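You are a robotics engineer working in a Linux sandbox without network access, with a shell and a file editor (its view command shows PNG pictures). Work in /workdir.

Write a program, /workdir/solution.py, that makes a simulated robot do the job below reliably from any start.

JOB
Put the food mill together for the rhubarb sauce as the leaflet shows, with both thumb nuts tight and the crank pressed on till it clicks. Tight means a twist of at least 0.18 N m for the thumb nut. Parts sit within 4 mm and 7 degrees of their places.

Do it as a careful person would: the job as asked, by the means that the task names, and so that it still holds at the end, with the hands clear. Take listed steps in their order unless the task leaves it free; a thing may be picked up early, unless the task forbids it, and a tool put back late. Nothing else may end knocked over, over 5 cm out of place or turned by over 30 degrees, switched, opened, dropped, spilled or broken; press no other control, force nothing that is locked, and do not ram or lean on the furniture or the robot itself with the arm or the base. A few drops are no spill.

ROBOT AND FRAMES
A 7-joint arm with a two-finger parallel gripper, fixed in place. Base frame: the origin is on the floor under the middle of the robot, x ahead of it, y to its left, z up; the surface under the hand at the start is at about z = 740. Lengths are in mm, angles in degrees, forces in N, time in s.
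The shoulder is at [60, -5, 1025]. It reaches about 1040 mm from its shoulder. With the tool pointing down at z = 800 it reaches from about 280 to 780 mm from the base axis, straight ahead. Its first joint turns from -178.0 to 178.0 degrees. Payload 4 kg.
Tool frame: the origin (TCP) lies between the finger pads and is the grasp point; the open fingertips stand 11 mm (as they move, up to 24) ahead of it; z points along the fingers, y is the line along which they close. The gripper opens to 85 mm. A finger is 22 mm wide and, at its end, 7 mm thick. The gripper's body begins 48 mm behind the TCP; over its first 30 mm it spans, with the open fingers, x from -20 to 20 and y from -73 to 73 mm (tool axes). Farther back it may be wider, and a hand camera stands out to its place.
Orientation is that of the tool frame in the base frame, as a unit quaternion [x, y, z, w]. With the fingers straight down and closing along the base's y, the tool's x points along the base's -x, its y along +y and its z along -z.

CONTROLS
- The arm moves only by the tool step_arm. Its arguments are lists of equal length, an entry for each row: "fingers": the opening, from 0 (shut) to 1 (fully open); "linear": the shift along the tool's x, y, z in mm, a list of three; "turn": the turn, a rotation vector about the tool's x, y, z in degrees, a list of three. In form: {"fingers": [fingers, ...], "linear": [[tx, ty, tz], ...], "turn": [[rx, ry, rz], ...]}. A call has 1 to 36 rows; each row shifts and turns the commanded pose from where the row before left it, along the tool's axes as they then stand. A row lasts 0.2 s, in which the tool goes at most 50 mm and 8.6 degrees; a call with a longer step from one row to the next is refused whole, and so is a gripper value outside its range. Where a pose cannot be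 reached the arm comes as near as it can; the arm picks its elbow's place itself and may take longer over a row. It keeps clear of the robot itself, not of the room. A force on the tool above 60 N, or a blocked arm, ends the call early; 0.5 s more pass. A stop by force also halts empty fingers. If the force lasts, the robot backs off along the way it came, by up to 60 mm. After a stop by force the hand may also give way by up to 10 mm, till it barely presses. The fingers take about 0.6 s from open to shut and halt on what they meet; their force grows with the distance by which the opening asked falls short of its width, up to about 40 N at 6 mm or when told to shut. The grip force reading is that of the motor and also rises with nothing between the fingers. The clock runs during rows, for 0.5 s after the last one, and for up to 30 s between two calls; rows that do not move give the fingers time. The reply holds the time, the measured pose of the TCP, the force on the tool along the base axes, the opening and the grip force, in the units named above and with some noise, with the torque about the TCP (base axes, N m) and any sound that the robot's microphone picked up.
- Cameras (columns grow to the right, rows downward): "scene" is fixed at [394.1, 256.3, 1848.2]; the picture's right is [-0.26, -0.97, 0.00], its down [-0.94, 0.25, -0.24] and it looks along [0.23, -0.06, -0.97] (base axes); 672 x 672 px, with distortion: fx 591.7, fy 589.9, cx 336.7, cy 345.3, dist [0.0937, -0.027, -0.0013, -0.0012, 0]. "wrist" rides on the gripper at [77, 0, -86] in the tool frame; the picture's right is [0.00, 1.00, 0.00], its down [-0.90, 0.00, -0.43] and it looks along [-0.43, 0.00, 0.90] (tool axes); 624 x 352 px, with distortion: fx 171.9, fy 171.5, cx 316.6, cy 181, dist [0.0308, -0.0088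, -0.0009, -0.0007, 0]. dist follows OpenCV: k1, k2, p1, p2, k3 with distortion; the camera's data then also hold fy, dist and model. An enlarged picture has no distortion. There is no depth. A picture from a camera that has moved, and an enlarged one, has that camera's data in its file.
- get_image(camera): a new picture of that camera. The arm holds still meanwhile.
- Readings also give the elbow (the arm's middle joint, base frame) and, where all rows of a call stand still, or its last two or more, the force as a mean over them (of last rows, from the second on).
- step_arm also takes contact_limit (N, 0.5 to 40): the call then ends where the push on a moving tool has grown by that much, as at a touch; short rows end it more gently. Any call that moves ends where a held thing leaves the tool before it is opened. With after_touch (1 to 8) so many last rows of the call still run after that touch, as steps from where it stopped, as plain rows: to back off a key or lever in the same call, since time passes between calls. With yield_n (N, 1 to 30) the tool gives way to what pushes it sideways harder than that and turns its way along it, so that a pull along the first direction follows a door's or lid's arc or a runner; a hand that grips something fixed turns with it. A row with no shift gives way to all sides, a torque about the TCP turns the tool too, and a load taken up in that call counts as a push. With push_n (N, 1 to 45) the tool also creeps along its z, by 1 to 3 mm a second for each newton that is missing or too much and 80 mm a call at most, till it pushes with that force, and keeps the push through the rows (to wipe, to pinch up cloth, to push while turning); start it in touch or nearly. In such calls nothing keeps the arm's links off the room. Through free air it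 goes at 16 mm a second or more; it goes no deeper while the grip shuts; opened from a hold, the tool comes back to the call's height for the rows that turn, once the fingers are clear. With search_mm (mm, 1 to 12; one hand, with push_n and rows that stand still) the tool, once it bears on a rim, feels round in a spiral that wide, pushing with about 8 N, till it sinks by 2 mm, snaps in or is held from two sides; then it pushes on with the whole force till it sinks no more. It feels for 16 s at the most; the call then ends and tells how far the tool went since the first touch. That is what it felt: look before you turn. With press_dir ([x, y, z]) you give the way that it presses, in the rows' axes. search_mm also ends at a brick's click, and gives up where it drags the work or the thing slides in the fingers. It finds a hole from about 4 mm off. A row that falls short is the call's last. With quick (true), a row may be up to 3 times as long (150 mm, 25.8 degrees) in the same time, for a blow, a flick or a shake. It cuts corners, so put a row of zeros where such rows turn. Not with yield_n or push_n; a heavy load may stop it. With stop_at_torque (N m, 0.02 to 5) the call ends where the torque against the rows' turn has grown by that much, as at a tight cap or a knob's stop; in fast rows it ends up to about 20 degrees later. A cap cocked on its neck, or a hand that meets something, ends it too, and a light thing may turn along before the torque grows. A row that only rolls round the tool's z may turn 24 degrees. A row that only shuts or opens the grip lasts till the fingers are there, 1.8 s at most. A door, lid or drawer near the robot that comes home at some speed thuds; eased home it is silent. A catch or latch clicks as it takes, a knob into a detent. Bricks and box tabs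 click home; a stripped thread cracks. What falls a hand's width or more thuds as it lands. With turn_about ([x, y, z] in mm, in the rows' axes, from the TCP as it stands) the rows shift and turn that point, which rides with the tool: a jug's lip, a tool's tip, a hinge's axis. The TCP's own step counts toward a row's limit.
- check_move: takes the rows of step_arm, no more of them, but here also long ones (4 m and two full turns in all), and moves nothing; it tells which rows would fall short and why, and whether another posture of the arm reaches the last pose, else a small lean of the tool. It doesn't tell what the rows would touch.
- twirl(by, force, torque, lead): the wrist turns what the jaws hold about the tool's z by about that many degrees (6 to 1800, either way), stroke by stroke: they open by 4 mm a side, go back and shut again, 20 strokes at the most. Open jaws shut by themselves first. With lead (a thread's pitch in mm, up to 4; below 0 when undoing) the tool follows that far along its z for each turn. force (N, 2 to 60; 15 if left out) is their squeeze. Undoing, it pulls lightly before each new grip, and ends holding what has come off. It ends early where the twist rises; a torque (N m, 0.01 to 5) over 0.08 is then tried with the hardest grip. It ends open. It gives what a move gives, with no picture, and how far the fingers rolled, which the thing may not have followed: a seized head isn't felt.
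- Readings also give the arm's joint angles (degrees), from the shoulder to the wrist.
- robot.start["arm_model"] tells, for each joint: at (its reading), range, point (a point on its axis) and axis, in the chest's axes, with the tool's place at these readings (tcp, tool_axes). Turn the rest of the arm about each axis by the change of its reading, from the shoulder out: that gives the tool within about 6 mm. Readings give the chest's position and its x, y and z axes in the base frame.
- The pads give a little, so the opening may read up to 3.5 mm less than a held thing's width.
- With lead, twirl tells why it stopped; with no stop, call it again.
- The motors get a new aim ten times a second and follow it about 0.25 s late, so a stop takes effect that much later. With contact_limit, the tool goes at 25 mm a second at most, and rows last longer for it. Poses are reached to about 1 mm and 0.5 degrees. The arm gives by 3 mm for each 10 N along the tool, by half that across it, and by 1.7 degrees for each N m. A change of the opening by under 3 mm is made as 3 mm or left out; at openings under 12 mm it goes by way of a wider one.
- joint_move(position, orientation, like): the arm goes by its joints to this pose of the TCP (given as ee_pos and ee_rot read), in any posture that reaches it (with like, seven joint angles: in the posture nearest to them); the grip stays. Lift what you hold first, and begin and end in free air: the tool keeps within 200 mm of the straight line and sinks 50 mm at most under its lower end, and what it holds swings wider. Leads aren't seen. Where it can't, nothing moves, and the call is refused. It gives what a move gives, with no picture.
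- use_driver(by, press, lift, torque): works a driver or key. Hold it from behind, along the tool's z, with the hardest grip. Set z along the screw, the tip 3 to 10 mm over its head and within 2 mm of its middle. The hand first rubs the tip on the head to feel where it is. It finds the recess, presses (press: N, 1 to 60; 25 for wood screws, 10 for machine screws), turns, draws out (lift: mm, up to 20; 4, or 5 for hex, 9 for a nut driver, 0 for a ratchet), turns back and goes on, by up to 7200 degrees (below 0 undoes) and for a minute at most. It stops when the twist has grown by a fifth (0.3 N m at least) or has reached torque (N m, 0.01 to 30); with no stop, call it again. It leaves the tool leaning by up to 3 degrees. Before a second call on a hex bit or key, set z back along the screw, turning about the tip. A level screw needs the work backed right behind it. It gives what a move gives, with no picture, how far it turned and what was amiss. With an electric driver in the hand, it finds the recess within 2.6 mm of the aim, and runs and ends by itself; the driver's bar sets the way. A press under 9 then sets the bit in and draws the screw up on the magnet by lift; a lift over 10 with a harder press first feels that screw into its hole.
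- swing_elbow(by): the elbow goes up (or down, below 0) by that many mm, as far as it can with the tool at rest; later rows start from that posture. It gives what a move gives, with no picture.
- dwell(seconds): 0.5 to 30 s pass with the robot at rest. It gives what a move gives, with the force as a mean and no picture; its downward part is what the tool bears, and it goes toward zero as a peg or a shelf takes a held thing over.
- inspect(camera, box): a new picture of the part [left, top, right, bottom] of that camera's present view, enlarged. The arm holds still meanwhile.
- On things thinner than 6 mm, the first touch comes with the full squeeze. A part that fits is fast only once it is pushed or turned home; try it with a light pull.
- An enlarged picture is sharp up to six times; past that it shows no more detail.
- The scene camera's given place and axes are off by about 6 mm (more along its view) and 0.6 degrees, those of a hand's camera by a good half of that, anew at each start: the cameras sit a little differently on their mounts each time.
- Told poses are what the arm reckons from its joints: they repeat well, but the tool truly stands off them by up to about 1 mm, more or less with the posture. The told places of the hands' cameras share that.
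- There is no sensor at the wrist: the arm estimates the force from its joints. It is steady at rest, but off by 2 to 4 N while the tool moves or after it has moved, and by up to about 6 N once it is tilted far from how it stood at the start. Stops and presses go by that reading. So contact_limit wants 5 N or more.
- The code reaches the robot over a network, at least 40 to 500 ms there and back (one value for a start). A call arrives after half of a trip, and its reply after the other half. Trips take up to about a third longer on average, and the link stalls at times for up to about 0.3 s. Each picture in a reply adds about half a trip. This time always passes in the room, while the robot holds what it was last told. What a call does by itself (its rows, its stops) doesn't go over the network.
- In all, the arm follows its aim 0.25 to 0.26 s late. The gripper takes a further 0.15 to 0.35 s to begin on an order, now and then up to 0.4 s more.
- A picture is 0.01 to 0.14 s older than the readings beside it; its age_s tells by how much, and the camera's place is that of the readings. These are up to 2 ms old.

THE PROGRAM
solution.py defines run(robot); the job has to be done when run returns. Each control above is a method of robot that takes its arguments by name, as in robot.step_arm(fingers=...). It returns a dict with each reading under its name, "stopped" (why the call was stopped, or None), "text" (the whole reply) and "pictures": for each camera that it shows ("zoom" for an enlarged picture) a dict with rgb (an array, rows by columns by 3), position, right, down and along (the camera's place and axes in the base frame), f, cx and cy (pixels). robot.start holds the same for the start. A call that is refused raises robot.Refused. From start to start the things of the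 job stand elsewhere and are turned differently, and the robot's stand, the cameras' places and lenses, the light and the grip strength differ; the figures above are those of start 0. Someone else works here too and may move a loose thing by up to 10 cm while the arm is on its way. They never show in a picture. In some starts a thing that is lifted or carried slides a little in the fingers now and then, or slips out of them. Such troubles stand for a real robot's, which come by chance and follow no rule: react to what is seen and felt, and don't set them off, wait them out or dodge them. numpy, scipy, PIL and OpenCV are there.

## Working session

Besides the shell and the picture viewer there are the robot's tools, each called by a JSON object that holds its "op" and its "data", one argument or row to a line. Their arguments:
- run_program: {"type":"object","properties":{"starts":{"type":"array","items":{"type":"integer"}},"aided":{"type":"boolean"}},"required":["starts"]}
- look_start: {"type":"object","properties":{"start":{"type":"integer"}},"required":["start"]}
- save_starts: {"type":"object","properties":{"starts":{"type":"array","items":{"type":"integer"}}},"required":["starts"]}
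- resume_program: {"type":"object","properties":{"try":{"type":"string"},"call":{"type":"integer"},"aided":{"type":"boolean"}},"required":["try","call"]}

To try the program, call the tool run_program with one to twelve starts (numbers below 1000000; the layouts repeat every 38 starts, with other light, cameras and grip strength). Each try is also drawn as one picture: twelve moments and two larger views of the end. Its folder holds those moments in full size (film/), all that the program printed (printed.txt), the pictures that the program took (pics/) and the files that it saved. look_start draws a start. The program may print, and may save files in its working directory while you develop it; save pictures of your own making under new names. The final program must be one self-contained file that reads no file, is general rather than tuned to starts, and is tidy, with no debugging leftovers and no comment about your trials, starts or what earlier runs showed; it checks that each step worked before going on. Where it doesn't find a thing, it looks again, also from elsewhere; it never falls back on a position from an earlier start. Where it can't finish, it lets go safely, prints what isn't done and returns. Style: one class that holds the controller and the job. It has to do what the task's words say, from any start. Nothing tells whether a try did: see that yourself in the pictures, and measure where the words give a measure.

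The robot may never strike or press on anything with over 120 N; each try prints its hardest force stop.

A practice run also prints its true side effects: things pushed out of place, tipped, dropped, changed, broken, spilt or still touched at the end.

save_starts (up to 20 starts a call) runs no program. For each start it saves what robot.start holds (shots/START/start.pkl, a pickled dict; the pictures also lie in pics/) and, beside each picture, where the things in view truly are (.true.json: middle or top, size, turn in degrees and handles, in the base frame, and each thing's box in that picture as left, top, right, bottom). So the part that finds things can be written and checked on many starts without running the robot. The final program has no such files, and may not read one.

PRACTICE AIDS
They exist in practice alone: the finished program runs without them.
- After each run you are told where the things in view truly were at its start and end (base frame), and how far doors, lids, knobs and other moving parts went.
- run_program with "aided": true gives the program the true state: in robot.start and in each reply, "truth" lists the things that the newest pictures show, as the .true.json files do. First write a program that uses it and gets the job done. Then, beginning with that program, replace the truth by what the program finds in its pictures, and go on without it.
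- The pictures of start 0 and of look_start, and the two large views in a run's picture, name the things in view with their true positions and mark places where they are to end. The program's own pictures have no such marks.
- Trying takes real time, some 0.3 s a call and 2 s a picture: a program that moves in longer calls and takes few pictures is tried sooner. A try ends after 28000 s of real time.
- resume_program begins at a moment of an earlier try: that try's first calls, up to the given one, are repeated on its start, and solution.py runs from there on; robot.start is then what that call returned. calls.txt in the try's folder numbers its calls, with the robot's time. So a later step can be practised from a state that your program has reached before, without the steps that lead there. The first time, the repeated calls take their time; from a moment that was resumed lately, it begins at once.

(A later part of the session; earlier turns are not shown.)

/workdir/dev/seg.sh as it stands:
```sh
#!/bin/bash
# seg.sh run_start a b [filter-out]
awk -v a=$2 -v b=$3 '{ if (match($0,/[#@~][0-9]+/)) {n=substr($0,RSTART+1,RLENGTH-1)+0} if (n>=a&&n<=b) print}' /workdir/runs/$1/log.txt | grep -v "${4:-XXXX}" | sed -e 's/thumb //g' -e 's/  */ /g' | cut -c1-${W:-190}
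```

```bash
cd /workdir && cat src/g_mill.py | sed -n 900,960p; cat src/c_parts.py; cat dev/tail.py; cat dev/s.sh
```

```text
            self.insert(step)
            if kind is NUT:
                self.start_thread(part)
            else:
                self.let_go()
        if kind is CRANK and self.clicked:
            return
        self.confirm(part)
        if kind is NUT:
            self.screw_down(part)
        if kind is CRANK:
            self.press(part)

    def recover(self):
        """Frees the hand after something went wrong, and looks where things are if a part was lost."""
        if self.held and self.held.fitted:
            self.release()
        lost = self.held and not self.holding()
        if lost:
            self.forget(self.held)
            self.held = None
        if not self.held and self.asked_opening < self.opening - 1:
            self.set_fingers(min(self.opening + 12, 85))
        self.rise()
        if lost:
            self.survey()

    def persist(self, action, *arguments):
        """Tries the action a few times; tells whether it came off."""
        for attempt in range(6):
            try:
                if attempt:
                    self.recover()
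                action(*arguments)
                return True
            except (RuntimeError, self.robot.Refused) as trouble:
                print(f"Setback: {trouble}")
        return False

    def withdraw(self):
        if self.held:
            self.set_down()
        self.park()

    def assemble(self):
        to_do = list(STEPS)
        if all(self.persist(action) for action in (self.calibrate_cameras, self.survey, self.locate_mill)):
            while to_do and self.persist(self.do_step, to_do[0]):
                to_do.pop(0)
        if to_do:
            self.persist(self.recover)
        self.persist(self.withdraw)
        print("Not done: " + ", ".join(s.kind.name for s in to_do) if to_do else "The food mill is put together.")


def run(robot):
    FoodMill(robot).assemble()


# ---------------------------------------------------------------- the hand and the parts

SOCKETS = 70 * heading(np.array([90, 210, 330]))
STUDS = 74 * heading(np.array([0, 180]))
HOLDERS = np.array([[x, -100, 8] for x in (-110, -60, -10)])
SIEVE_HOLES = np.concatenate([r * heading(np.linspace(0, 360, int(np.pi * r / 2), endpoint=False)) + 3 * Z
                              for r in range(13, 38, 4)])


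def fingertip(opening):
    """How far the fingertips stand ahead of the TCP."""
    return np.sqrt(57.15 ** 2 - (opening / 2 - 5.4) ** 2) - 32.9


@functools.cache
def hand(opening):
    """The gripper, without the box of its camera, in the tool's frame."""
    def link(a, b, width, thickness, side):
        a, b = np.array([0, side * a[0], a[1]]), np.array([0, side * b[0], b[1]])
        return block([-width, -thickness, -4], [width, thickness, norm(b - a) + 5], frame(a, Y, b - a), False, 60)

    tip, y = fingertip(opening), opening / 2
    knuckle = (56 + 0.16 * y, -66 - 0.55 * y)
    pieces = [block([-11, s * y, tip - 38], [11, s * (y + 7), tip], edges=False, grain=60) for s in (-1, 1)]
    for s in (-1, 1):
        pieces += [link((y + 5, tip - 12), (y + 9, tip - 38), 8, 5, s),
                   link((y + 8, tip - 44), (y + 25, tip - 51), 14, 6.5, s),
                   link((12.7, -77), (y + 7.5, tip - 46), 19, 6, s),
                   link(knuckle, (y + 25, tip - 51), 14, 6.5, s), link((30, -84), knuckle, 10, 8, s)]
    body = [([-20, -30, -80], [20, 30, -48]), ([-42, -44, -300], [42, 44, -70]),
            ([-60, -22, -132], [-38, 22, -85]), ([40, -47, -165], [85, 47, -133])]
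    return union(*pieces, *[block(*corners, edges=False, grain=60) for corners in body])


PADS = pose(14 * Z)
CAMERA_BOX = block([40, -26, -122], [100, 26, -74], edges=False, grain=60)
WIDE_BERTH = lathe([(45, TABLE), (45, TABLE + 100), (0, TABLE + 100)], grain=10).cloud


def board(*extras):
    edges = [line([-140, s * 135, 8], [140, s * 135, 8]) for s in (-1, 1)]
    edges += [line([s * 155, -120, 8], [s * 155, 120, 8]) for s in (-1, 1)]
    return union(block([-155, -135, 4], [155, 135, 8], edges=False, grain=4.5), *edges, *extras)


def leaflet():
    face = pose(8 * Z, 30 * Y)
    rules = [[[0, y, 0], [0, y, 266]] for y in (-209, -202, -101, 0, 101, 202, 209)]
    rules += [[[0, -202, z], [0, 202, z]] for z in (0, 92.5, 180, 266, 297)]
    return union(block([1, -210, 0], [4, 210, 297], face, False, 9), *[line(*apply(face, ends)) for ends in rules])


def blade(start):
    angles, rise = start + np.linspace(0, 100, 9), np.linspace(3.7, 19.8, 9)[:, None] * Z
    outer, inner = 38 * heading(angles) + rise, 11 * heading(angles) + rise
    pieces = [line(p, q) for p, q in zip([inner[0], *outer], [*outer, inner[-1]])]
    for p, q in zip(outer, outer[1:]):
        T = frame((p + q) / 2, q - p, np.cross((p + q) * [1, 1, 0], q - p))
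        pieces.append(block([-27, -3, -2.8], [-0.5, 3, -1.5], T, edges=False))
    return union(*pieces)


def dot(size):
    return cv2.getStructuringElement(cv2.MORPH_ELLIPSE, (size, size))


def log_colours(rgb):
    return np.moveaxis(np.log(cv2.GaussianBlur(rgb, (0, 0), 0.8).astype(np.float32) + 6), 2, 0)


def goldness(rgb, gaps=15):
    """Brass against wood and board, with the gaps between a spring's coils closed."""
    r, g, b = log_colours(rgb)
    gold = np.clip(np.minimum(g - b - 0.15, 2.3 * g - 1.3 * r - b), 0.25, 0.6) - 0.25
    return 3 * cv2.morphologyEx(gold, cv2.MORPH_CLOSE, dot(gaps))


def kind(name, shape, period=0, tint=None, blur=0.7, proof=0.58):
    """period is the turn about z after which the part looks the same, 0 for a round one; proof is the share
    of its contour that has to lie within blur of an edge for the part to count as seen."""
    middle = (shape.cloud.min(0) + shape.cloud.max(0)) / 2 * (1 if name == "crank" else Z)
    return Record(name=name, shape=shape, period=period, tint=tint, blur=blur, proof=proof, middle=middle,
                  radius=np.linalg.norm(shape.cloud - middle, axis=1).max())


STAND = kind("stand", union(
    lathe([(86, 0), (86, 9), (84.5, 10), (35.5, 10), (35.5, 14), (32.5, 13.5), (32.3, 10), (0, 10)], (1, 4, 5)),
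    *[lathe([(11.8, 10), (11.8, 29.2), (9, 30), (7.2, 28.3), (7.2, 10)], (1, 3), at[:2]) for at in SOCKETS]), 120)
BOWL = kind("bowl", lathe([(0, 0), (29, 0), (29, 6.5), (46.3, 19), (52, 44.8), (50, 46), (48.1, 45), (42.8, 20),
                           (25, 4.6), (0, 4.6)], (1, 4, 6)))
LEG = kind("leg", lathe([(0, 0), (5.2, 0), (7, 1.8), (7, 83.2), (5.2, 85), (0, 85)], (1, 2, 3, 4)))
PAN = kind("pan", union(
    lathe([(37, 0), (46, 0), (46, 7.5), (45.3, 8.5), (64.8, 53), (63.3, 54), (42.5, 8), (42, 4), (37, 3.2), (37, 0)],
          (8,)),
    ring(64.3, 54, wire=1.4), ring(64.3, 54, wire=-1.4),
    *[lathe([(11.9, 0), (11.9, 15), (0, 15.8)], (1,), at[:2]) for at in SOCKETS],
    *[block([s * 64, -10.9, 49.3], [s * 84, 10.9, 57]) for s in (-1, 1)],
    *[lathe([(3, 57), (3, 70.8), (1.8, 72), (0, 72)], (2,), at[:2]) for at in STUDS]), 360)
DISC = kind("sieve disc", lathe([(0, 0), (41, 0), (41, 2.9), (6, 3), (6, 21.4), (4.4, 23), (0, 23)], (2, 4, 5)))
PADDLE = kind("paddle", union(
    lathe([(0, 0), (11, 0), (11, 27.4), (6, 28), (6, 89.4), (4.5, 91), (0, 91)], (1, 2, 3, 4, 5)),
    blade(0), blade(180)), 180)
SPRING = kind("spring", union(lathe([(0, 0.6), (9, 0.6), (9, 21.4), (0, 21.4)]),
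                              *[ring(7.8, z, wire=w) for z in (1.4, 20.6) for w in (-1.3, 1.3)]),
              tint=goldness, blur=1, proof=0.46)
BRIDGE = kind("bridge", union(block([-84, -11, 0], [84, 11, 6.8]),
                              ring(6.7, 6.8), *[ring(3.55, 6.8, at[:2]) for at in STUDS]), 180)
NUT = kind("thumb nut", lathe([(3.3, 15), (3.3, 0), (7.5, 0), (7.5, 5), (12.6, 5.3), (12.6, 14.5), (3.3, 15)],
                              (0, 1, 2, 4, 5)), blur=0.9, proof=0.7)
CRANK = kind("crank", union(
    lathe([(6.2, 12), (6.2, 1.5), (7.7, 0), (10.9, 0.3), (10.9, 17), (10, 18), (0, 18)], (1, 3, 4)),
    block([9, -6, 0], [51.6, 6, 4.5]),
    lathe([(5.8, 4.5), (7.6, 11.5), (10.8, 19.4), (10.7, 27.8), (9.4, 31.1), (5, 33), (0, 33)], (0, 4), (44, 0))), 360)
PARTS_BOARD = kind("parts board", board(
    *[lathe([(6, 8), (6, 19), (0, 20)], (1,), at) for at in ((-85, 70), (-105, -15))],
    *[block([100, y - 4, 8], [140, y + 4, 16], edges=False) for y in (-50, 50)]), 360, blur=1.5)
PAN_BOARD = kind("pan board", board(
    *[lathe([(11.6, 8), (11.6, 22), (8, 22)], (1,), at[:2]) for at in HOLDERS]), 360, blur=1.5)
LEAFLET = kind("leaflet", leaflet(), 360, blur=2.5)

INVENTORY = [(PAN, 1), (BOWL, 1), (DISC, 1), (BRIDGE, 1), (PADDLE, 1), (LEG, 3), (CRANK, 1), (SPRING, 1), (NUT, 2)]


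def step(kind, base, at, clear, entry, yaws=range(0, 360, 15)):
    """A part goes to the point at of the part base.  From clear above that it is free of the mill;
    at entry above it the close fit begins."""
    return Record(kind=kind, base=base, at=at, clear=clear, entry=entry, yaws=yaws)


STEPS = [step(BOWL, STAND, 12 * Z, 12, 3),
         *[step(LEG, STAND, at + 12 * Z, 18, 18) for at in SOCKETS],
         step(PAN, STAND, 85 * Z, 12, 12, (0, 120, 240)),
         step(DISC, PAN, 4 * Z, 50, 6),
         step(PADDLE, DISC, 3 * Z, 48, 20, (0, 180)),
         step(SPRING, PADDLE, 28 * Z, 63, 63),
         step(BRIDGE, PAN, 57 * Z, 41, 41, (0, 180)),
         *[step(NUT, PAN, at + 71 * Z, 4, 1) for at in STUDS],
         step(CRANK, PADDLE, 80 * Z, 11, 11, (0, 180))]
THREAD_PITCH, THREAD_TURNS = 1.0, 6
ACROSS_FLATS = 24.25  # the widest opening at which a thumb nut sits firm in the fingers
ASKEW = 18  # a thumb nut that is tilted more is stood up before it is fitted
SEATED, TIGHT = 0.1, 0.3  # N m; the job asks for 0.18


# ======== dev harness
import pickle,time,os,sys
np.set_printoptions(suppress=True,precision=2,linewidth=200)
KINDS={k.name:k for k in (STAND,BOWL,LEG,PAN,DISC,PADDLE,SPRING,BRIDGE,NUT,CRANK,PARTS_BOARD,PAN_BOARD,LEAFLET)}
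T0=time.time(); EXTRA=True
say=print
LOG=open('log.txt','w',buffering=1)
def print(*a):
    say(*a,file=LOG)
    if str(a[0]).startswith(('Setback','Not done','The food')): say(SPY[0].n,str(a[0])[:90])
def P6(T): return np.r_[T[:3,3],rotvec(T)]
SPY=[]
class Spy:
    def __init__(s,r): s.r=r; s.n=0; s.start=r.start; s.Refused=r.Refused; s.truth=[]; s.known=[]; s.see(r.start); SPY.append(s)
    def see(s,o):
        if not o.get('truth'): return
        s.truth=o['truth']
        for t in s.truth:
            if all(k['name']!=t['name'] or norm(np.subtract(k['centre'],t['centre']))>6 for k in s.known):
                if s.n and norm(np.subtract(t['centre'],s.pos))>75: print(f'  ~{s.n} truth new',t['name'],t['centre'],t['yaw'],t['tilt'])
                s.known.append(t)
    def __getattr__(s,name):
        def f(**k):
            fr=sys._getframe(1)
            while fr.f_code.co_name in('follow','glide'): fr=fr.f_back
            try: o=getattr(s.r,name)(**k)
            except s.Refused as e: print('  #REFUSED',name,e,np.round(k.get('like',0))); raise
            s.n+=1; s.pos=o.get('ee_pos',vars(s).get('pos',[0,0,0]))
            if name=='inspect': s.see(o)
            elif 'ft_torque' in o: s.tq=vars(s).get('tq',[])[-20:]+[(name[0],o['ft_torque'][2],o['ee_rot'])]
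            if name not in('inspect','dwell','get_image','check_move') or 'heard' in o['text']:
                ex=[l[:70] for l in o['text'].split('\n') if not l.startswith(('clock','ee_','contact_f','ft_t','width','gripper_f','joint','elbow','chest','mean f'))]
                print(f"  #{s.n} {fr.f_code.co_name} t{o.get('clock',0):.0f} p{o.get('ee_pos')} F{o.get('contact_force')} w{o.get('width')} g{o.get('gripper_force')} q{[round(a) for a in o.get('joint angles',[])]}".replace(', ',','),*[f'{a[:4]}={b}' for a,b in k.items() if not isinstance(b,list)],*ex)
            return o
        return f
_fit=fit
FITS=[]
def fit(kind,T,views,*a,**k):
    r=_fit(kind,T,views,*a,**k)
    if sys._getframe(1).f_code.co_name!='recognise': FITS.append((kind,T,views,r)); del FITS[:-30]
    return r
def draw(v,kind,T):
    im=v.rgb[:,:,::-1].copy(); _,px,_=outline_in(v,kind.shape,T,v.others)
    for u in px: cv2.circle(im,(int(u[0]*8),int(u[1]*8)),5,(0,255,0),-1,cv2.LINE_AA,3)
    return im
def packed(v): return Record(**vars(v)|dict(fields={},rgb=cv2.imencode('.png',v.rgb)[1],others=[(solid(o.cones,o.boxes),P) for o,P in v.others]))
_calibrate=calibrate
def calibrate(views,T):
    pickle.dump(([(packed(v),P) for v,P in views],T),open(f'v/{SPY[0].n:04d}_cal.pkl','wb'))
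    r=_calibrate(views,T); print('@ cal',r and {k:P6(v) for k,v in r.items()}); return r
class Dev(FoodMill):
    def __init__(s,robot,state=None):
        os.makedirs('v',exist_ok=True)
        if state: s.robot=Spy(robot); s.reply=robot.start; s.load_state('/workdir/runs/'+state)
        else: super().__init__(Spy(robot))
    def true(s,kind,T):
        tr=[t for t in s.robot.truth if t['name'].endswith(kind.name)]
        if not tr: return ''
        c=apply(T,kind.middle+(9*Y if kind is PAN else 0)); t=min(tr,key=lambda t:norm(c-t['centre']))
        return f" err {(c-t['centre']).round(1)} ttilt {t['tilt']} tyaw {t['yaw']:.0f}"
    def report(s,tag,last=False):
        if not FITS: return
        kind,T0_,views,(T,share)=FITS[-1] if last else max(FITS,key=lambda f:f[3][1])
        print(f'@{s.robot.n} {tag} {kind.name} share {share:.2f} at',apply(T,kind.middle).round(1),f'tilt {tilt_of(T):.1f} yaw {bearing(T[:3,0]):.1f} moved',np.round(mismatch(kind,T,FITS[0][1]),1),s.true(kind,T))
        for i,v in enumerate(views[:2]): cv2.imwrite(f'v/{s.robot.n:04d}_{tag}_{kind.name.split()[-1]}{i}.jpg',draw(v,kind,T))
        pickle.dump((kind.name,FITS[0][1],T,s.tool,[packed(v) for v in views],s.robot.truth),open(f'v/{s.robot.n:04d}_{tag}.pkl','wb'))
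    def save(s,tag):
        d={k:v for k,v in vars(s).items() if k not in('robot','things','held')}
        d['things']=[Record(**vars(t)|dict(kind=t.kind.name,views=[],step=[i for i,x in enumerate(STEPS) if x is getattr(t,'step',0)])) for t in s.things]; d['held']=[i for i,t in enumerate(s.things) if t is s.held]; d['refuted']=[]
        pickle.dump(d,open(f'state_{s.robot.n}.pkl','wb')); print(f'== {tag} call {s.robot.n} rt {time.time()-T0:.0f} cpu {time.process_time():.0f}')
    def load_state(s,f):
        d=pickle.load(open(f,'rb')); vars(s).update(d); s.shunned=[]; s.robot.n=int(f.split('_')[-1][:-4]); s.robot.pos=s.reply['ee_pos']
        for t in s.things: t.kind=KINDS[t.kind]; t.step=STEPS[t.step[0]] if t.step else None
        s.held=s.things[d['held'][0]] if d['held'] else None
    def do_step(s,step):
        s.save('begin %d %s'%([x is step for x in STEPS].index(True),step.kind.name)); super().do_step(step)
    def tiles(s,camera):
        t=list(super().tiles(camera)); pickle.dump([packed(v) for v in t],open(f'v/{s.robot.n:04d}_tiles.pkl','wb')); return t
    def survey(s,*a):
        super().survey(*a); FITS.clear()
        print(f'@{s.robot.n} survey',*[f"{t.kind.name.split()[-1]} {t.merit:.2f} {apply(t.T,t.kind.middle)[:2].round().astype(int)} t{tilt_of(t.T):.0f};" for t in s.things if not t.fitted or t.kind is STAND])
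    def rise(s):
        if sys._getframe(1).f_code.co_name=='take': s.report('pre',True); FITS.clear()
        super().rise()
    def stroke(s,nut,start,angle):
        s.robot.tq=[]
        r=super().stroke(nut,start,angle); tr=''; raw=' '.join(f"{t:.2f}" for n,t,q in s.robot.tq[-4:])
        if r>.1 and s.robot.truth:
            s.robot.inspect(camera='wrist',box=[200,100,420,300]); tr=[(t['centre'],t['yaw']) for t in s.robot.truth if 'bridge' in t['name'] or 'nut' in t['name'] and norm(nut.T[:3,3]-t['centre'])<30]
        print(f'@{s.robot.n} stroke {angle:.0f} total {nut.turned:.0f} took {r:.2f} lean {180-tilt_of(start):.0f}',tr,raw); return r
def _wrap(name,last):
    def f(s,*a,**k):
        FITS.clear()
        try: return getattr(FoodMill,name)(s,*a,**k)
        finally:
            s.report(name.split('_')[-1],last); FITS.clear()
            if name=='see_hold' and s.held: print('   in hand vs plan',P6(pose(-14*Z)@s.in_hand@s.held.grip.G@pose(14*Z)),'pitch',s.held.grip.pitch,'bite',s.held.grip.bite,f'lean {180-tilt_of(s.tool):.0f}')
    setattr(Dev,name,f)
for _n,_l in (('measure',0),('see_hold',0),('check_mill',0),('pan_pushed_aside',0),('take',1)): _wrap(_n,_l)
def run(robot):
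    if not RESUME: return Dev(robot).assemble()
    m=Dev(robot,RESUME[0])
    for st in STEPS[RESUME[1]:RESUME[2]]:
        if not m.persist(m.do_step,st): break
#!/bin/bash
W=200 /workdir/dev/seg.sh $1 $2 $3 "swing${4:+\\|$4}" | sed -e 's/q\[[^]]*\]//' -e 's/ t[0-9]* p/ p/' -e 's/ g[0-9.]* */ /' -e 's/moved \[[^]]*\] //' -e 's/share //' -e 's/stopped in row \([0-9]*\): the force.*/STOP\1/' -e 's/in hand vs plan/ih/' | cut -c1-${W:-130}
```

```bash
cd /workdir && cat src/f_find.py; cat src/e_grips.py; ls runs/029_start100 runs/029_start100/v | head -80
```

```text
# ---------------------------------------------------------------- finding things on the table

WORK_AREA = np.array([[240, -480, BOARD], [1080, 750, BOARD]])
TABLE_MIDDLE, TABLE_REACH = np.array([190, 250, 0]), np.array([405, 600, 50])  # from the parts board


def reproject(tiles, T, points, grain):
    """The tiles of one camera, joined as a camera in the same place with the pose T would see the points,
    at grain mm a pixel."""
    view = Record(**vars(tiles[0]) | dict(T=T, f=apply(inv(T), points)[:, 2].mean() / grain, centre=0, fields={}))
    pixels = project(view, points)
    view.centre, size = -pixels.min(0), np.ptp(pixels, axis=0).astype(int)
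    view.rgb = np.zeros((size[1], size[0], 3), np.uint8)
    for tile in tiles:
        A, B = (np.array([[v.f, 0, v.centre[0]], [0, v.f, v.centre[1]], Z]) @ v.T[:3, :3].T for v in (view, tile))
        cv2.warpPerspective(tile.rgb, A @ np.linalg.inv(B), size, view.rgb, borderMode=cv2.BORDER_TRANSPARENT)
    return view


def plan_view(tiles):
    """The work area as from straight above, at 1.2 mm a pixel; open marks what is not yet accounted for."""
    view = reproject(tiles, frame(tiles[0].T[:3, 3], -X, -Z), WORK_AREA, 0.6)
    plan = shrunk(view, view.rgb, 0.5)
    unseen = cv2.erode(np.uint8(plan.rgb.max(2) == 0), dot(5))
    plan.open = 1 - cv2.dilate(unseen, dot(17))
    return plan


def close_view(tiles, point, radius):
    eye = tiles[0].T
    T = frame(eye[:3, 3], eye[:3, 1], point - eye[:3, 3])
    diagonal = radius * (T[:3, 0] + T[:3, 1])
    return reproject(tiles, T, [point - diagonal, point + diagonal], 0.3 + radius / 800)


def sweep(kind, plan, turns, level, size):
    """Tries the thing in these turns all over the plan; gives the best (pose, score) in each square of that size."""
    steps, limit = np.arange(-size / 2, size / 2, 2.0), np.array(plan.rgb.shape[1::-1])[:, None] - 1
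    maps = np.int16((plan.maps - 0.6 * plan.maps.mean(0, dtype=np.float32)) * plan.open)
    low, high = np.sort(on_level(plan, [[0, 0], limit[:, 0]], level), axis=0)[:, :2]
    trials = []
    for x, y in itertools.product(*[np.arange(a + size / 2, b + size / 2, size) for a, b in zip(low, high)]):
        for turn in turns:
            T = shifted(turn, [x, y, level])
            points, pixels, bins = stencil(plan, kind, T, 90)
            moves = (plan.f / (plan.T[2, 3] - points[:, 2]))[:, None, None] * steps
            index = np.clip(np.round(pixels[..., None] - moves), 0, limit).astype(int)
            score = sum(maps[k, v, u[-1]:u[0] + 1][:, u - u[-1]] for k, (u, v) in zip(bins, index))
            row, column = np.unravel_index(score.argmax(), score.shape)
            trials.append((shifted(T, [steps[row], steps[column], 0]), score.max() / (len(bins) + 8)))
    return trials


def greenness(plan, points):
    """The share of the points at which the plan is greener than it mostly is."""
    r, g, _ = log_colours(plan.rgb[::4, ::4])
    green = g - r > np.median((g - r)[plan.open[::4, ::4] > 0]) + 0.15
    return sample(np.float32(green), project(plan, points)[None] / 4).mean()


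def greyness(plan):
    """Small patches that are darker than the ground or bluer than any mixture of the table's and the boards' hues."""
    r, g, b = colours = log_colours(plan.rgb)
    hues = np.dstack([r - g, g - b])
    ranked = hues[plan.open > 0][np.argsort((r - g)[plan.open > 0])]
    green, brown = (np.median(share, axis=0) for share in (ranked[:len(ranked) // 8], ranked[len(ranked) // 2:]))
    bluer = np.clip(((hues - green) @ unit((brown - green)[::-1] * [1, -1]) - 0.06) / 0.12, 0, 1)
    darker = np.clip((log_colours(cv2.medianBlur(plan.rgb, 61)) - colours).mean(0), 0, 0.7)
    grey = cv2.morphologyEx(np.maximum(bluer * (darker + 0.4), darker - 0.45) / 2, cv2.MORPH_CLOSE, dot(5))
    return cv2.morphologyEx(cv2.morphologyEx(grey * plan.open, cv2.MORPH_OPEN, dot(7)), cv2.MORPH_TOPHAT, dot(35))


def blobs(kind, plan, count):
    """Where the plan has patches that look most like this small part, and how much so, up to 1."""
    if kind is SPRING:
        likeness = goldness(plan.rgb, 7)
    elif kind is NUT:
        likeness = greyness(plan)
    else:
        r, g, b = log_colours(plan.rgb)
        likeness = np.clip(np.minimum(r - g, r - 2 * g + b) - 0.35, 0, 0.3) / 0.3
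    likeness, found = cv2.GaussianBlur(likeness * plan.open, (0, 0), 20 if kind is PADDLE else 5), []
    while len(found) < count and likeness.max() > 0.03:
        _, value, _, pixel = cv2.minMaxLoc(likeness)
        found.append((on_level(plan, pixel, BOARD + 9), value))
        cv2.circle(likeness, pixel, int(kind.radius * 0.7) + 10, 0, -1)
    return found


def leads(kind, plan, count, boards):
    """Where to look closer for things of this kind: (middle, turns to try, leeway, merit) each."""
    if kind.name in ("paddle", "crank", "spring", "thumb nut"):
        for point, likeness in blobs(kind, plan, 2 * count + 1):
            yield point + (kind is PADDLE) * 33 * Z, rest_turns(kind), 6 + kind.radius / 2, min(likeness, 0.4)
        return
    for pan_board in boards if kind is LEG else ():
        for holder in HOLDERS:
            yield apply(pan_board.T, holder + LEG.middle), [pose()], 10, 0.1
    yaws = {"leaflet": range(-30, 31, 2), "parts board": range(-14, 15, 2), "bridge": range(0, 180, 4)}.get(kind.name)
    level = TABLE if kind.radius > 150 or kind is STAND else BOARD + 7 * (kind is BRIDGE)
    size = {"leg": 50, "parts board": 156}.get(kind.name, 310)
    searches = [sweep(kind, plan, [spin(yaw) for yaw in yaws or [0]], level, size)]
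    if kind is PARTS_BOARD:
        searches = [[(T, score) for T, score in searches[0] if greenness(plan, apply(T, kind.shape.cloud)) > 0.5]]
    if kind is LEG:
        searches.append(sweep(kind, plan, [spin(yaw) @ spin(90, Y) for yaw in range(0, 180, 6)], BOARD + 3, 310))
    for trials in searches:
        for T, _ in distinct(kind, trials, count + 2, (25, 360)):
            turns = [spin(a) @ pose(turn=rotvec(T)) for a in range(-3, 4)]
            yield apply(T, kind.middle), turns if yaws or kind is LEG else rest_turns(kind), 10, 0


def candidates(kind, tiles, plan, count, boards):
    """Things in the pictures that may be of this kind."""
    found = []
    for point, turns, window, merit in leads(kind, plan, count, boards):
        view = close_view(tiles, point, kind.radius + window + 8)
        T, share = recognise(kind, view, point, turns, window)[0]
        rivals = [mismatch(kind, T, other.T)[0] < 12 + kind.radius / 3 for other in found]
        if share > 0.4 and all(other.merit < share + merit for other in itertools.compress(found, rivals)):
            found = [other for other, rival in zip(found, rivals) if not rival]
            found.append(Record(kind=kind, T=T, merit=share + merit, sure=share > 0.68, views=[view], fitted=False))
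        if sum(thing.sure for thing in found) >= count and kind is not NUT:
            break
    return found


def strike_out(plan, points, radius):
    for pixel in np.round(project(plan, points)).astype(int).tolist():
        cv2.circle(plan.open, pixel, radius, 0, -1)


# ---------------------------------------------------------------- how parts rest and how they are held

def leanings(most, step):
    """Turns that spread the z axis evenly up to most from the upright."""
    return [spin(tilt, heading(a)) for tilt in np.arange(0, most + 1, step)
            for a in 360 * spread(360 * np.sin(np.radians(tilt)), step)]


def rest_turns(kind):
    """The ways in which a part may lie on the table, on a board or across a board's edge."""
    if kind is CRANK:
        return [spin(yaw) @ spin(pitch - 17 * (roll == 180), Y) @ spin(roll, X) for yaw in range(0, 360, 8)
                for pitch in (-10, 0, 10) for roll in (0, -20, 20, -60, 60, -80, 80, -100, 100, 180)]
    if kind is PADDLE:
        return [lean @ spin(yaw) for lean in leanings(36, 6) for yaw in range(0, 180, 12)]
    if kind is NUT:
        return leanings(180, 12)
    if kind is SPRING:
        return leanings(90, 10)
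    if kind is LEG:
        return [pose()] + [spin(90, heading(a)) for a in range(0, 180, 4)]
    if kind is DISC:
        return leanings(16, 4)
    return [spin(yaw) for yaw in np.arange(0, kind.period or 1, 2)]


def all_turns(kind):
    """Every way in which a part may have come to lie after a fall."""
    return [lean @ spin(yaw) for lean in leanings(180, 14 if kind.period else 7)
            for yaw in range(0, kind.period or 1, 18)]


def side_turns(kind):
    """Pairs of turns that lay a part on either side with its top toward -x, the best pair first.  An upside-down
    crank can only be tipped that way, with room for a finger under it, and rolls the rest."""
    if kind is CRANK:
        return [[pose(room * Z, -90 * s * Z) @ spin(s * roll, X) for s in (1, -1)]
                for room, roll in ((0, 80), (13, 112), (13, 126))]
    return [[spin(-90, Y) @ spin(roll) for roll in (90, 270)]] if kind.radius < 45 else []


def like_poses(kind, T):
    """T and, for a part whose two ends are alike, T turned over."""
    over = T @ pose(kind.middle, 180 * X) @ pose(-kind.middle)
    return [T, over] if kind.name in ("leg", "spring", "bridge") else [T]


def resting(kind, spot, turn):
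    """The pose in which the part, so turned, has its middle over the spot and its foot at the turn's height."""
    T = turn @ pose(-kind.middle)
    return shifted(T, spot + (turn[2, 3] - apply(T, kind.shape.cloud)[:, 2].min()) * Z)


def grip(at, width, azimuth, pitch, bite, cost=0.0, wall=0.0, aside=0.0):
    """A hold on the point at of a part, the fingertips going bite beyond it.  The fingers close across
    azimuth; the tool is pitched about that line and, on a sloping wall, laid along it.  Moving the pads
    aside lets a leaning hand bite deeper."""
    G = spin(azimuth) @ spin(180 + wall, X) @ spin(pitch, Y) @ pose([aside, 0, bite - fingertip(width)])
    return Record(G=shifted(G, at), width=width, pitch=pitch, bite=bite, cost=cost + 0.5 * abs(pitch))


def rim_grips(kind, most_pitch):
    radius, z, wall, width, bite = (48.1, 36, 12.2, 4, 11) if kind is BOWL else (59.3, 43.5, 24, 3, 14)
    return [grip(radius * heading(a) + z * Z, width + abs(pitch) // 30 * 3, a - side * 90, pitch, bite, abs(pitch),
                 -side * wall) for a in range(0, 360, 5) if kind is BOWL or 30 <= a % 180 <= 150
            for side in (1, -1) for pitch in range(-most_pitch, most_pitch + 1, 10)]


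def stem_grips(at, width, bites, most_pitch, azimuths=range(0, 360, 10)):
    return [grip(at, width, a, pitch, bite, 6 * rank) for a in azimuths
            for pitch in range(-most_pitch, most_pitch + 1, 5) for rank, bite in enumerate(bites)]


def bridge_grips(most_pitch, bites, walls):
    return [grip(3.4 * Z, 22, a, pitch, bite, 2.5 * (7 - bite) + 6 * abs(wall), wall) for a in (0, 180)
            for pitch in range(-most_pitch, most_pitch + 1, 5) for bite in bites for wall in walls]


def fitting_grips(kind):
    """The holds with which a part can go into the mill."""
    if kind is BOWL or kind is PAN:
        return rim_grips(kind, 20)
    if kind is BRIDGE:
        return bridge_grips(25, (7, 5, 1.8), (0, -3, 3, -7, 7))
    if kind is CRANK:
        return stem_grips(10 * Z, 22, (7, 4), 25, [a + b for a in (0, 180) for b in (0, -20, 20, -40, 40)])
    height, width, bites, pitch = {"leg": (72, 14, (12, 6), 50), "sieve disc": (14, 12, (9, 7, 5), 25),
                                   "paddle": (78, 12, (12,), 30), "spring": (13, 18, (8, 5), 25),
                                   "thumb nut": (10, 25, (6, 4, 2), 40)}[kind.name]
    return stem_grips(height * Z, width, bites, pitch)


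def righting_grips(kind):
    """The holds with which a part can be stood up, or laid where it is easier to take."""
    if kind is CRANK:
        return [grip([44, 0, 24], 21.5, a, pitch, bite, (9 - bite) ** 2 + abs(aside), aside=aside)
                for a in range(0, 360, 10) for pitch in range(-180, 180, 5)
                for bite in (9, 7, 5, 3) for aside in (0, -4, 4)]
    if kind is NUT:
        by_corner = [grip(10 * Z, 25, a, side * pitch, 0, 20, aside=-side * aside) for a in range(0, 360, 10)
                     for side in (1, -1) for pitch, aside in ((125, 7), (130, 6.4), (135, 5.8), (140, 5.2))]
        return stem_grips(10 * Z, 25, (5, 3, 1), 150) + by_corner
    if kind is BOWL or kind is PAN:
        return rim_grips(kind, 60)
    if kind is BRIDGE:
        return bridge_grips(50, (7, 5, 1.8, -1), range(-24, 25, 6))
    height, width, bites, pitch = {"spring": (14, 18, (6, 3, 0), 90), "leg": (65, 14, (5, 2, -1), 90),
                                   "paddle": (60, 12, (8, 4), 130), "sieve disc": (16, 12, (7, 5, 3), 60)}[kind.name]
    return stem_grips(height * Z, width, bites, pitch)


def nut_width(yaw):
    """The opening at which the fingers meet a thumb nut that is turned so far from its flats."""
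    return 25.55 * np.cos(np.radians(22.5 - abs(wrap(yaw, 45))))


def twists_of(kind):
    """The angles through which the hand must be able to turn a part once it is in place."""
    return (0, 30, 60, 90) if kind is NUT else (0,)


def lean_cost(T):
    return np.degrees(np.arccos(np.clip(-T[2, 2], -1, 1))) ** 2 / 60
runs/029_start100:
calls.txt
film
film.png
log.txt
pics
printed.txt
solution.py
state_115.pkl
state_153.pkl
state_191.pkl
state_227.pkl
state_316.pkl
state_405.pkl
state_494.pkl
state_583.pkl
state_672.pkl
state_73.pkl
v

runs/029_start100/v:
0017_tiles.pkl
0042_cal.pkl
0066_tiles.pkl
0073_measure.pkl
0073_measure_stand0.jpg
0073_measure_stand1.jpg
0079_measure.pkl
0079_measure_stand0.jpg
0079_measure_stand1.jpg
0085_measure.pkl
0085_measure_bowl0.jpg
0085_measure_bowl1.jpg
0091_pre.pkl
0091_pre_bowl0.jpg
0093_hold.pkl
0093_hold_bowl0.jpg
0103_mill.pkl
0103_mill_stand0.jpg
0104_hold.pkl
0104_hold_bowl0.jpg
0115_measure.pkl
0115_measure_bowl0.jpg
0115_measure_bowl1.jpg
0121_measure.pkl
0121_measure_stand0.jpg
0121_measure_stand1.jpg
0127_measure.pkl
0127_measure_leg0.jpg
0127_measure_leg1.jpg
0133_pre.pkl
0133_pre_leg0.jpg
0135_hold.pkl
0135_hold_leg0.jpg
0141_mill.pkl
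0141_mill_stand0.jpg
0142_hold.pkl
0142_hold_leg0.jpg
0153_measure.pkl
0153_measure_leg0.jpg
0153_measure_leg1.jpg
0159_measure.pkl
0159_measure_stand0.jpg
0159_measure_stand1.jpg
0165_measure.pkl
0165_measure_leg0.jpg
0165_measure_leg1.jpg
0171_pre.pkl
0171_pre_leg0.jpg
0173_hold.pkl
0173_hold_leg0.jpg
0179_mill.pkl
0179_mill_stand0.jpg
0180_hold.pkl
0180_hold_leg0.jpg
0191_measure.pkl
0191_measure_leg0.jpg
0191_measure_leg1.jpg
0197_measure.pkl
0197_measure_stand0.jpg
```

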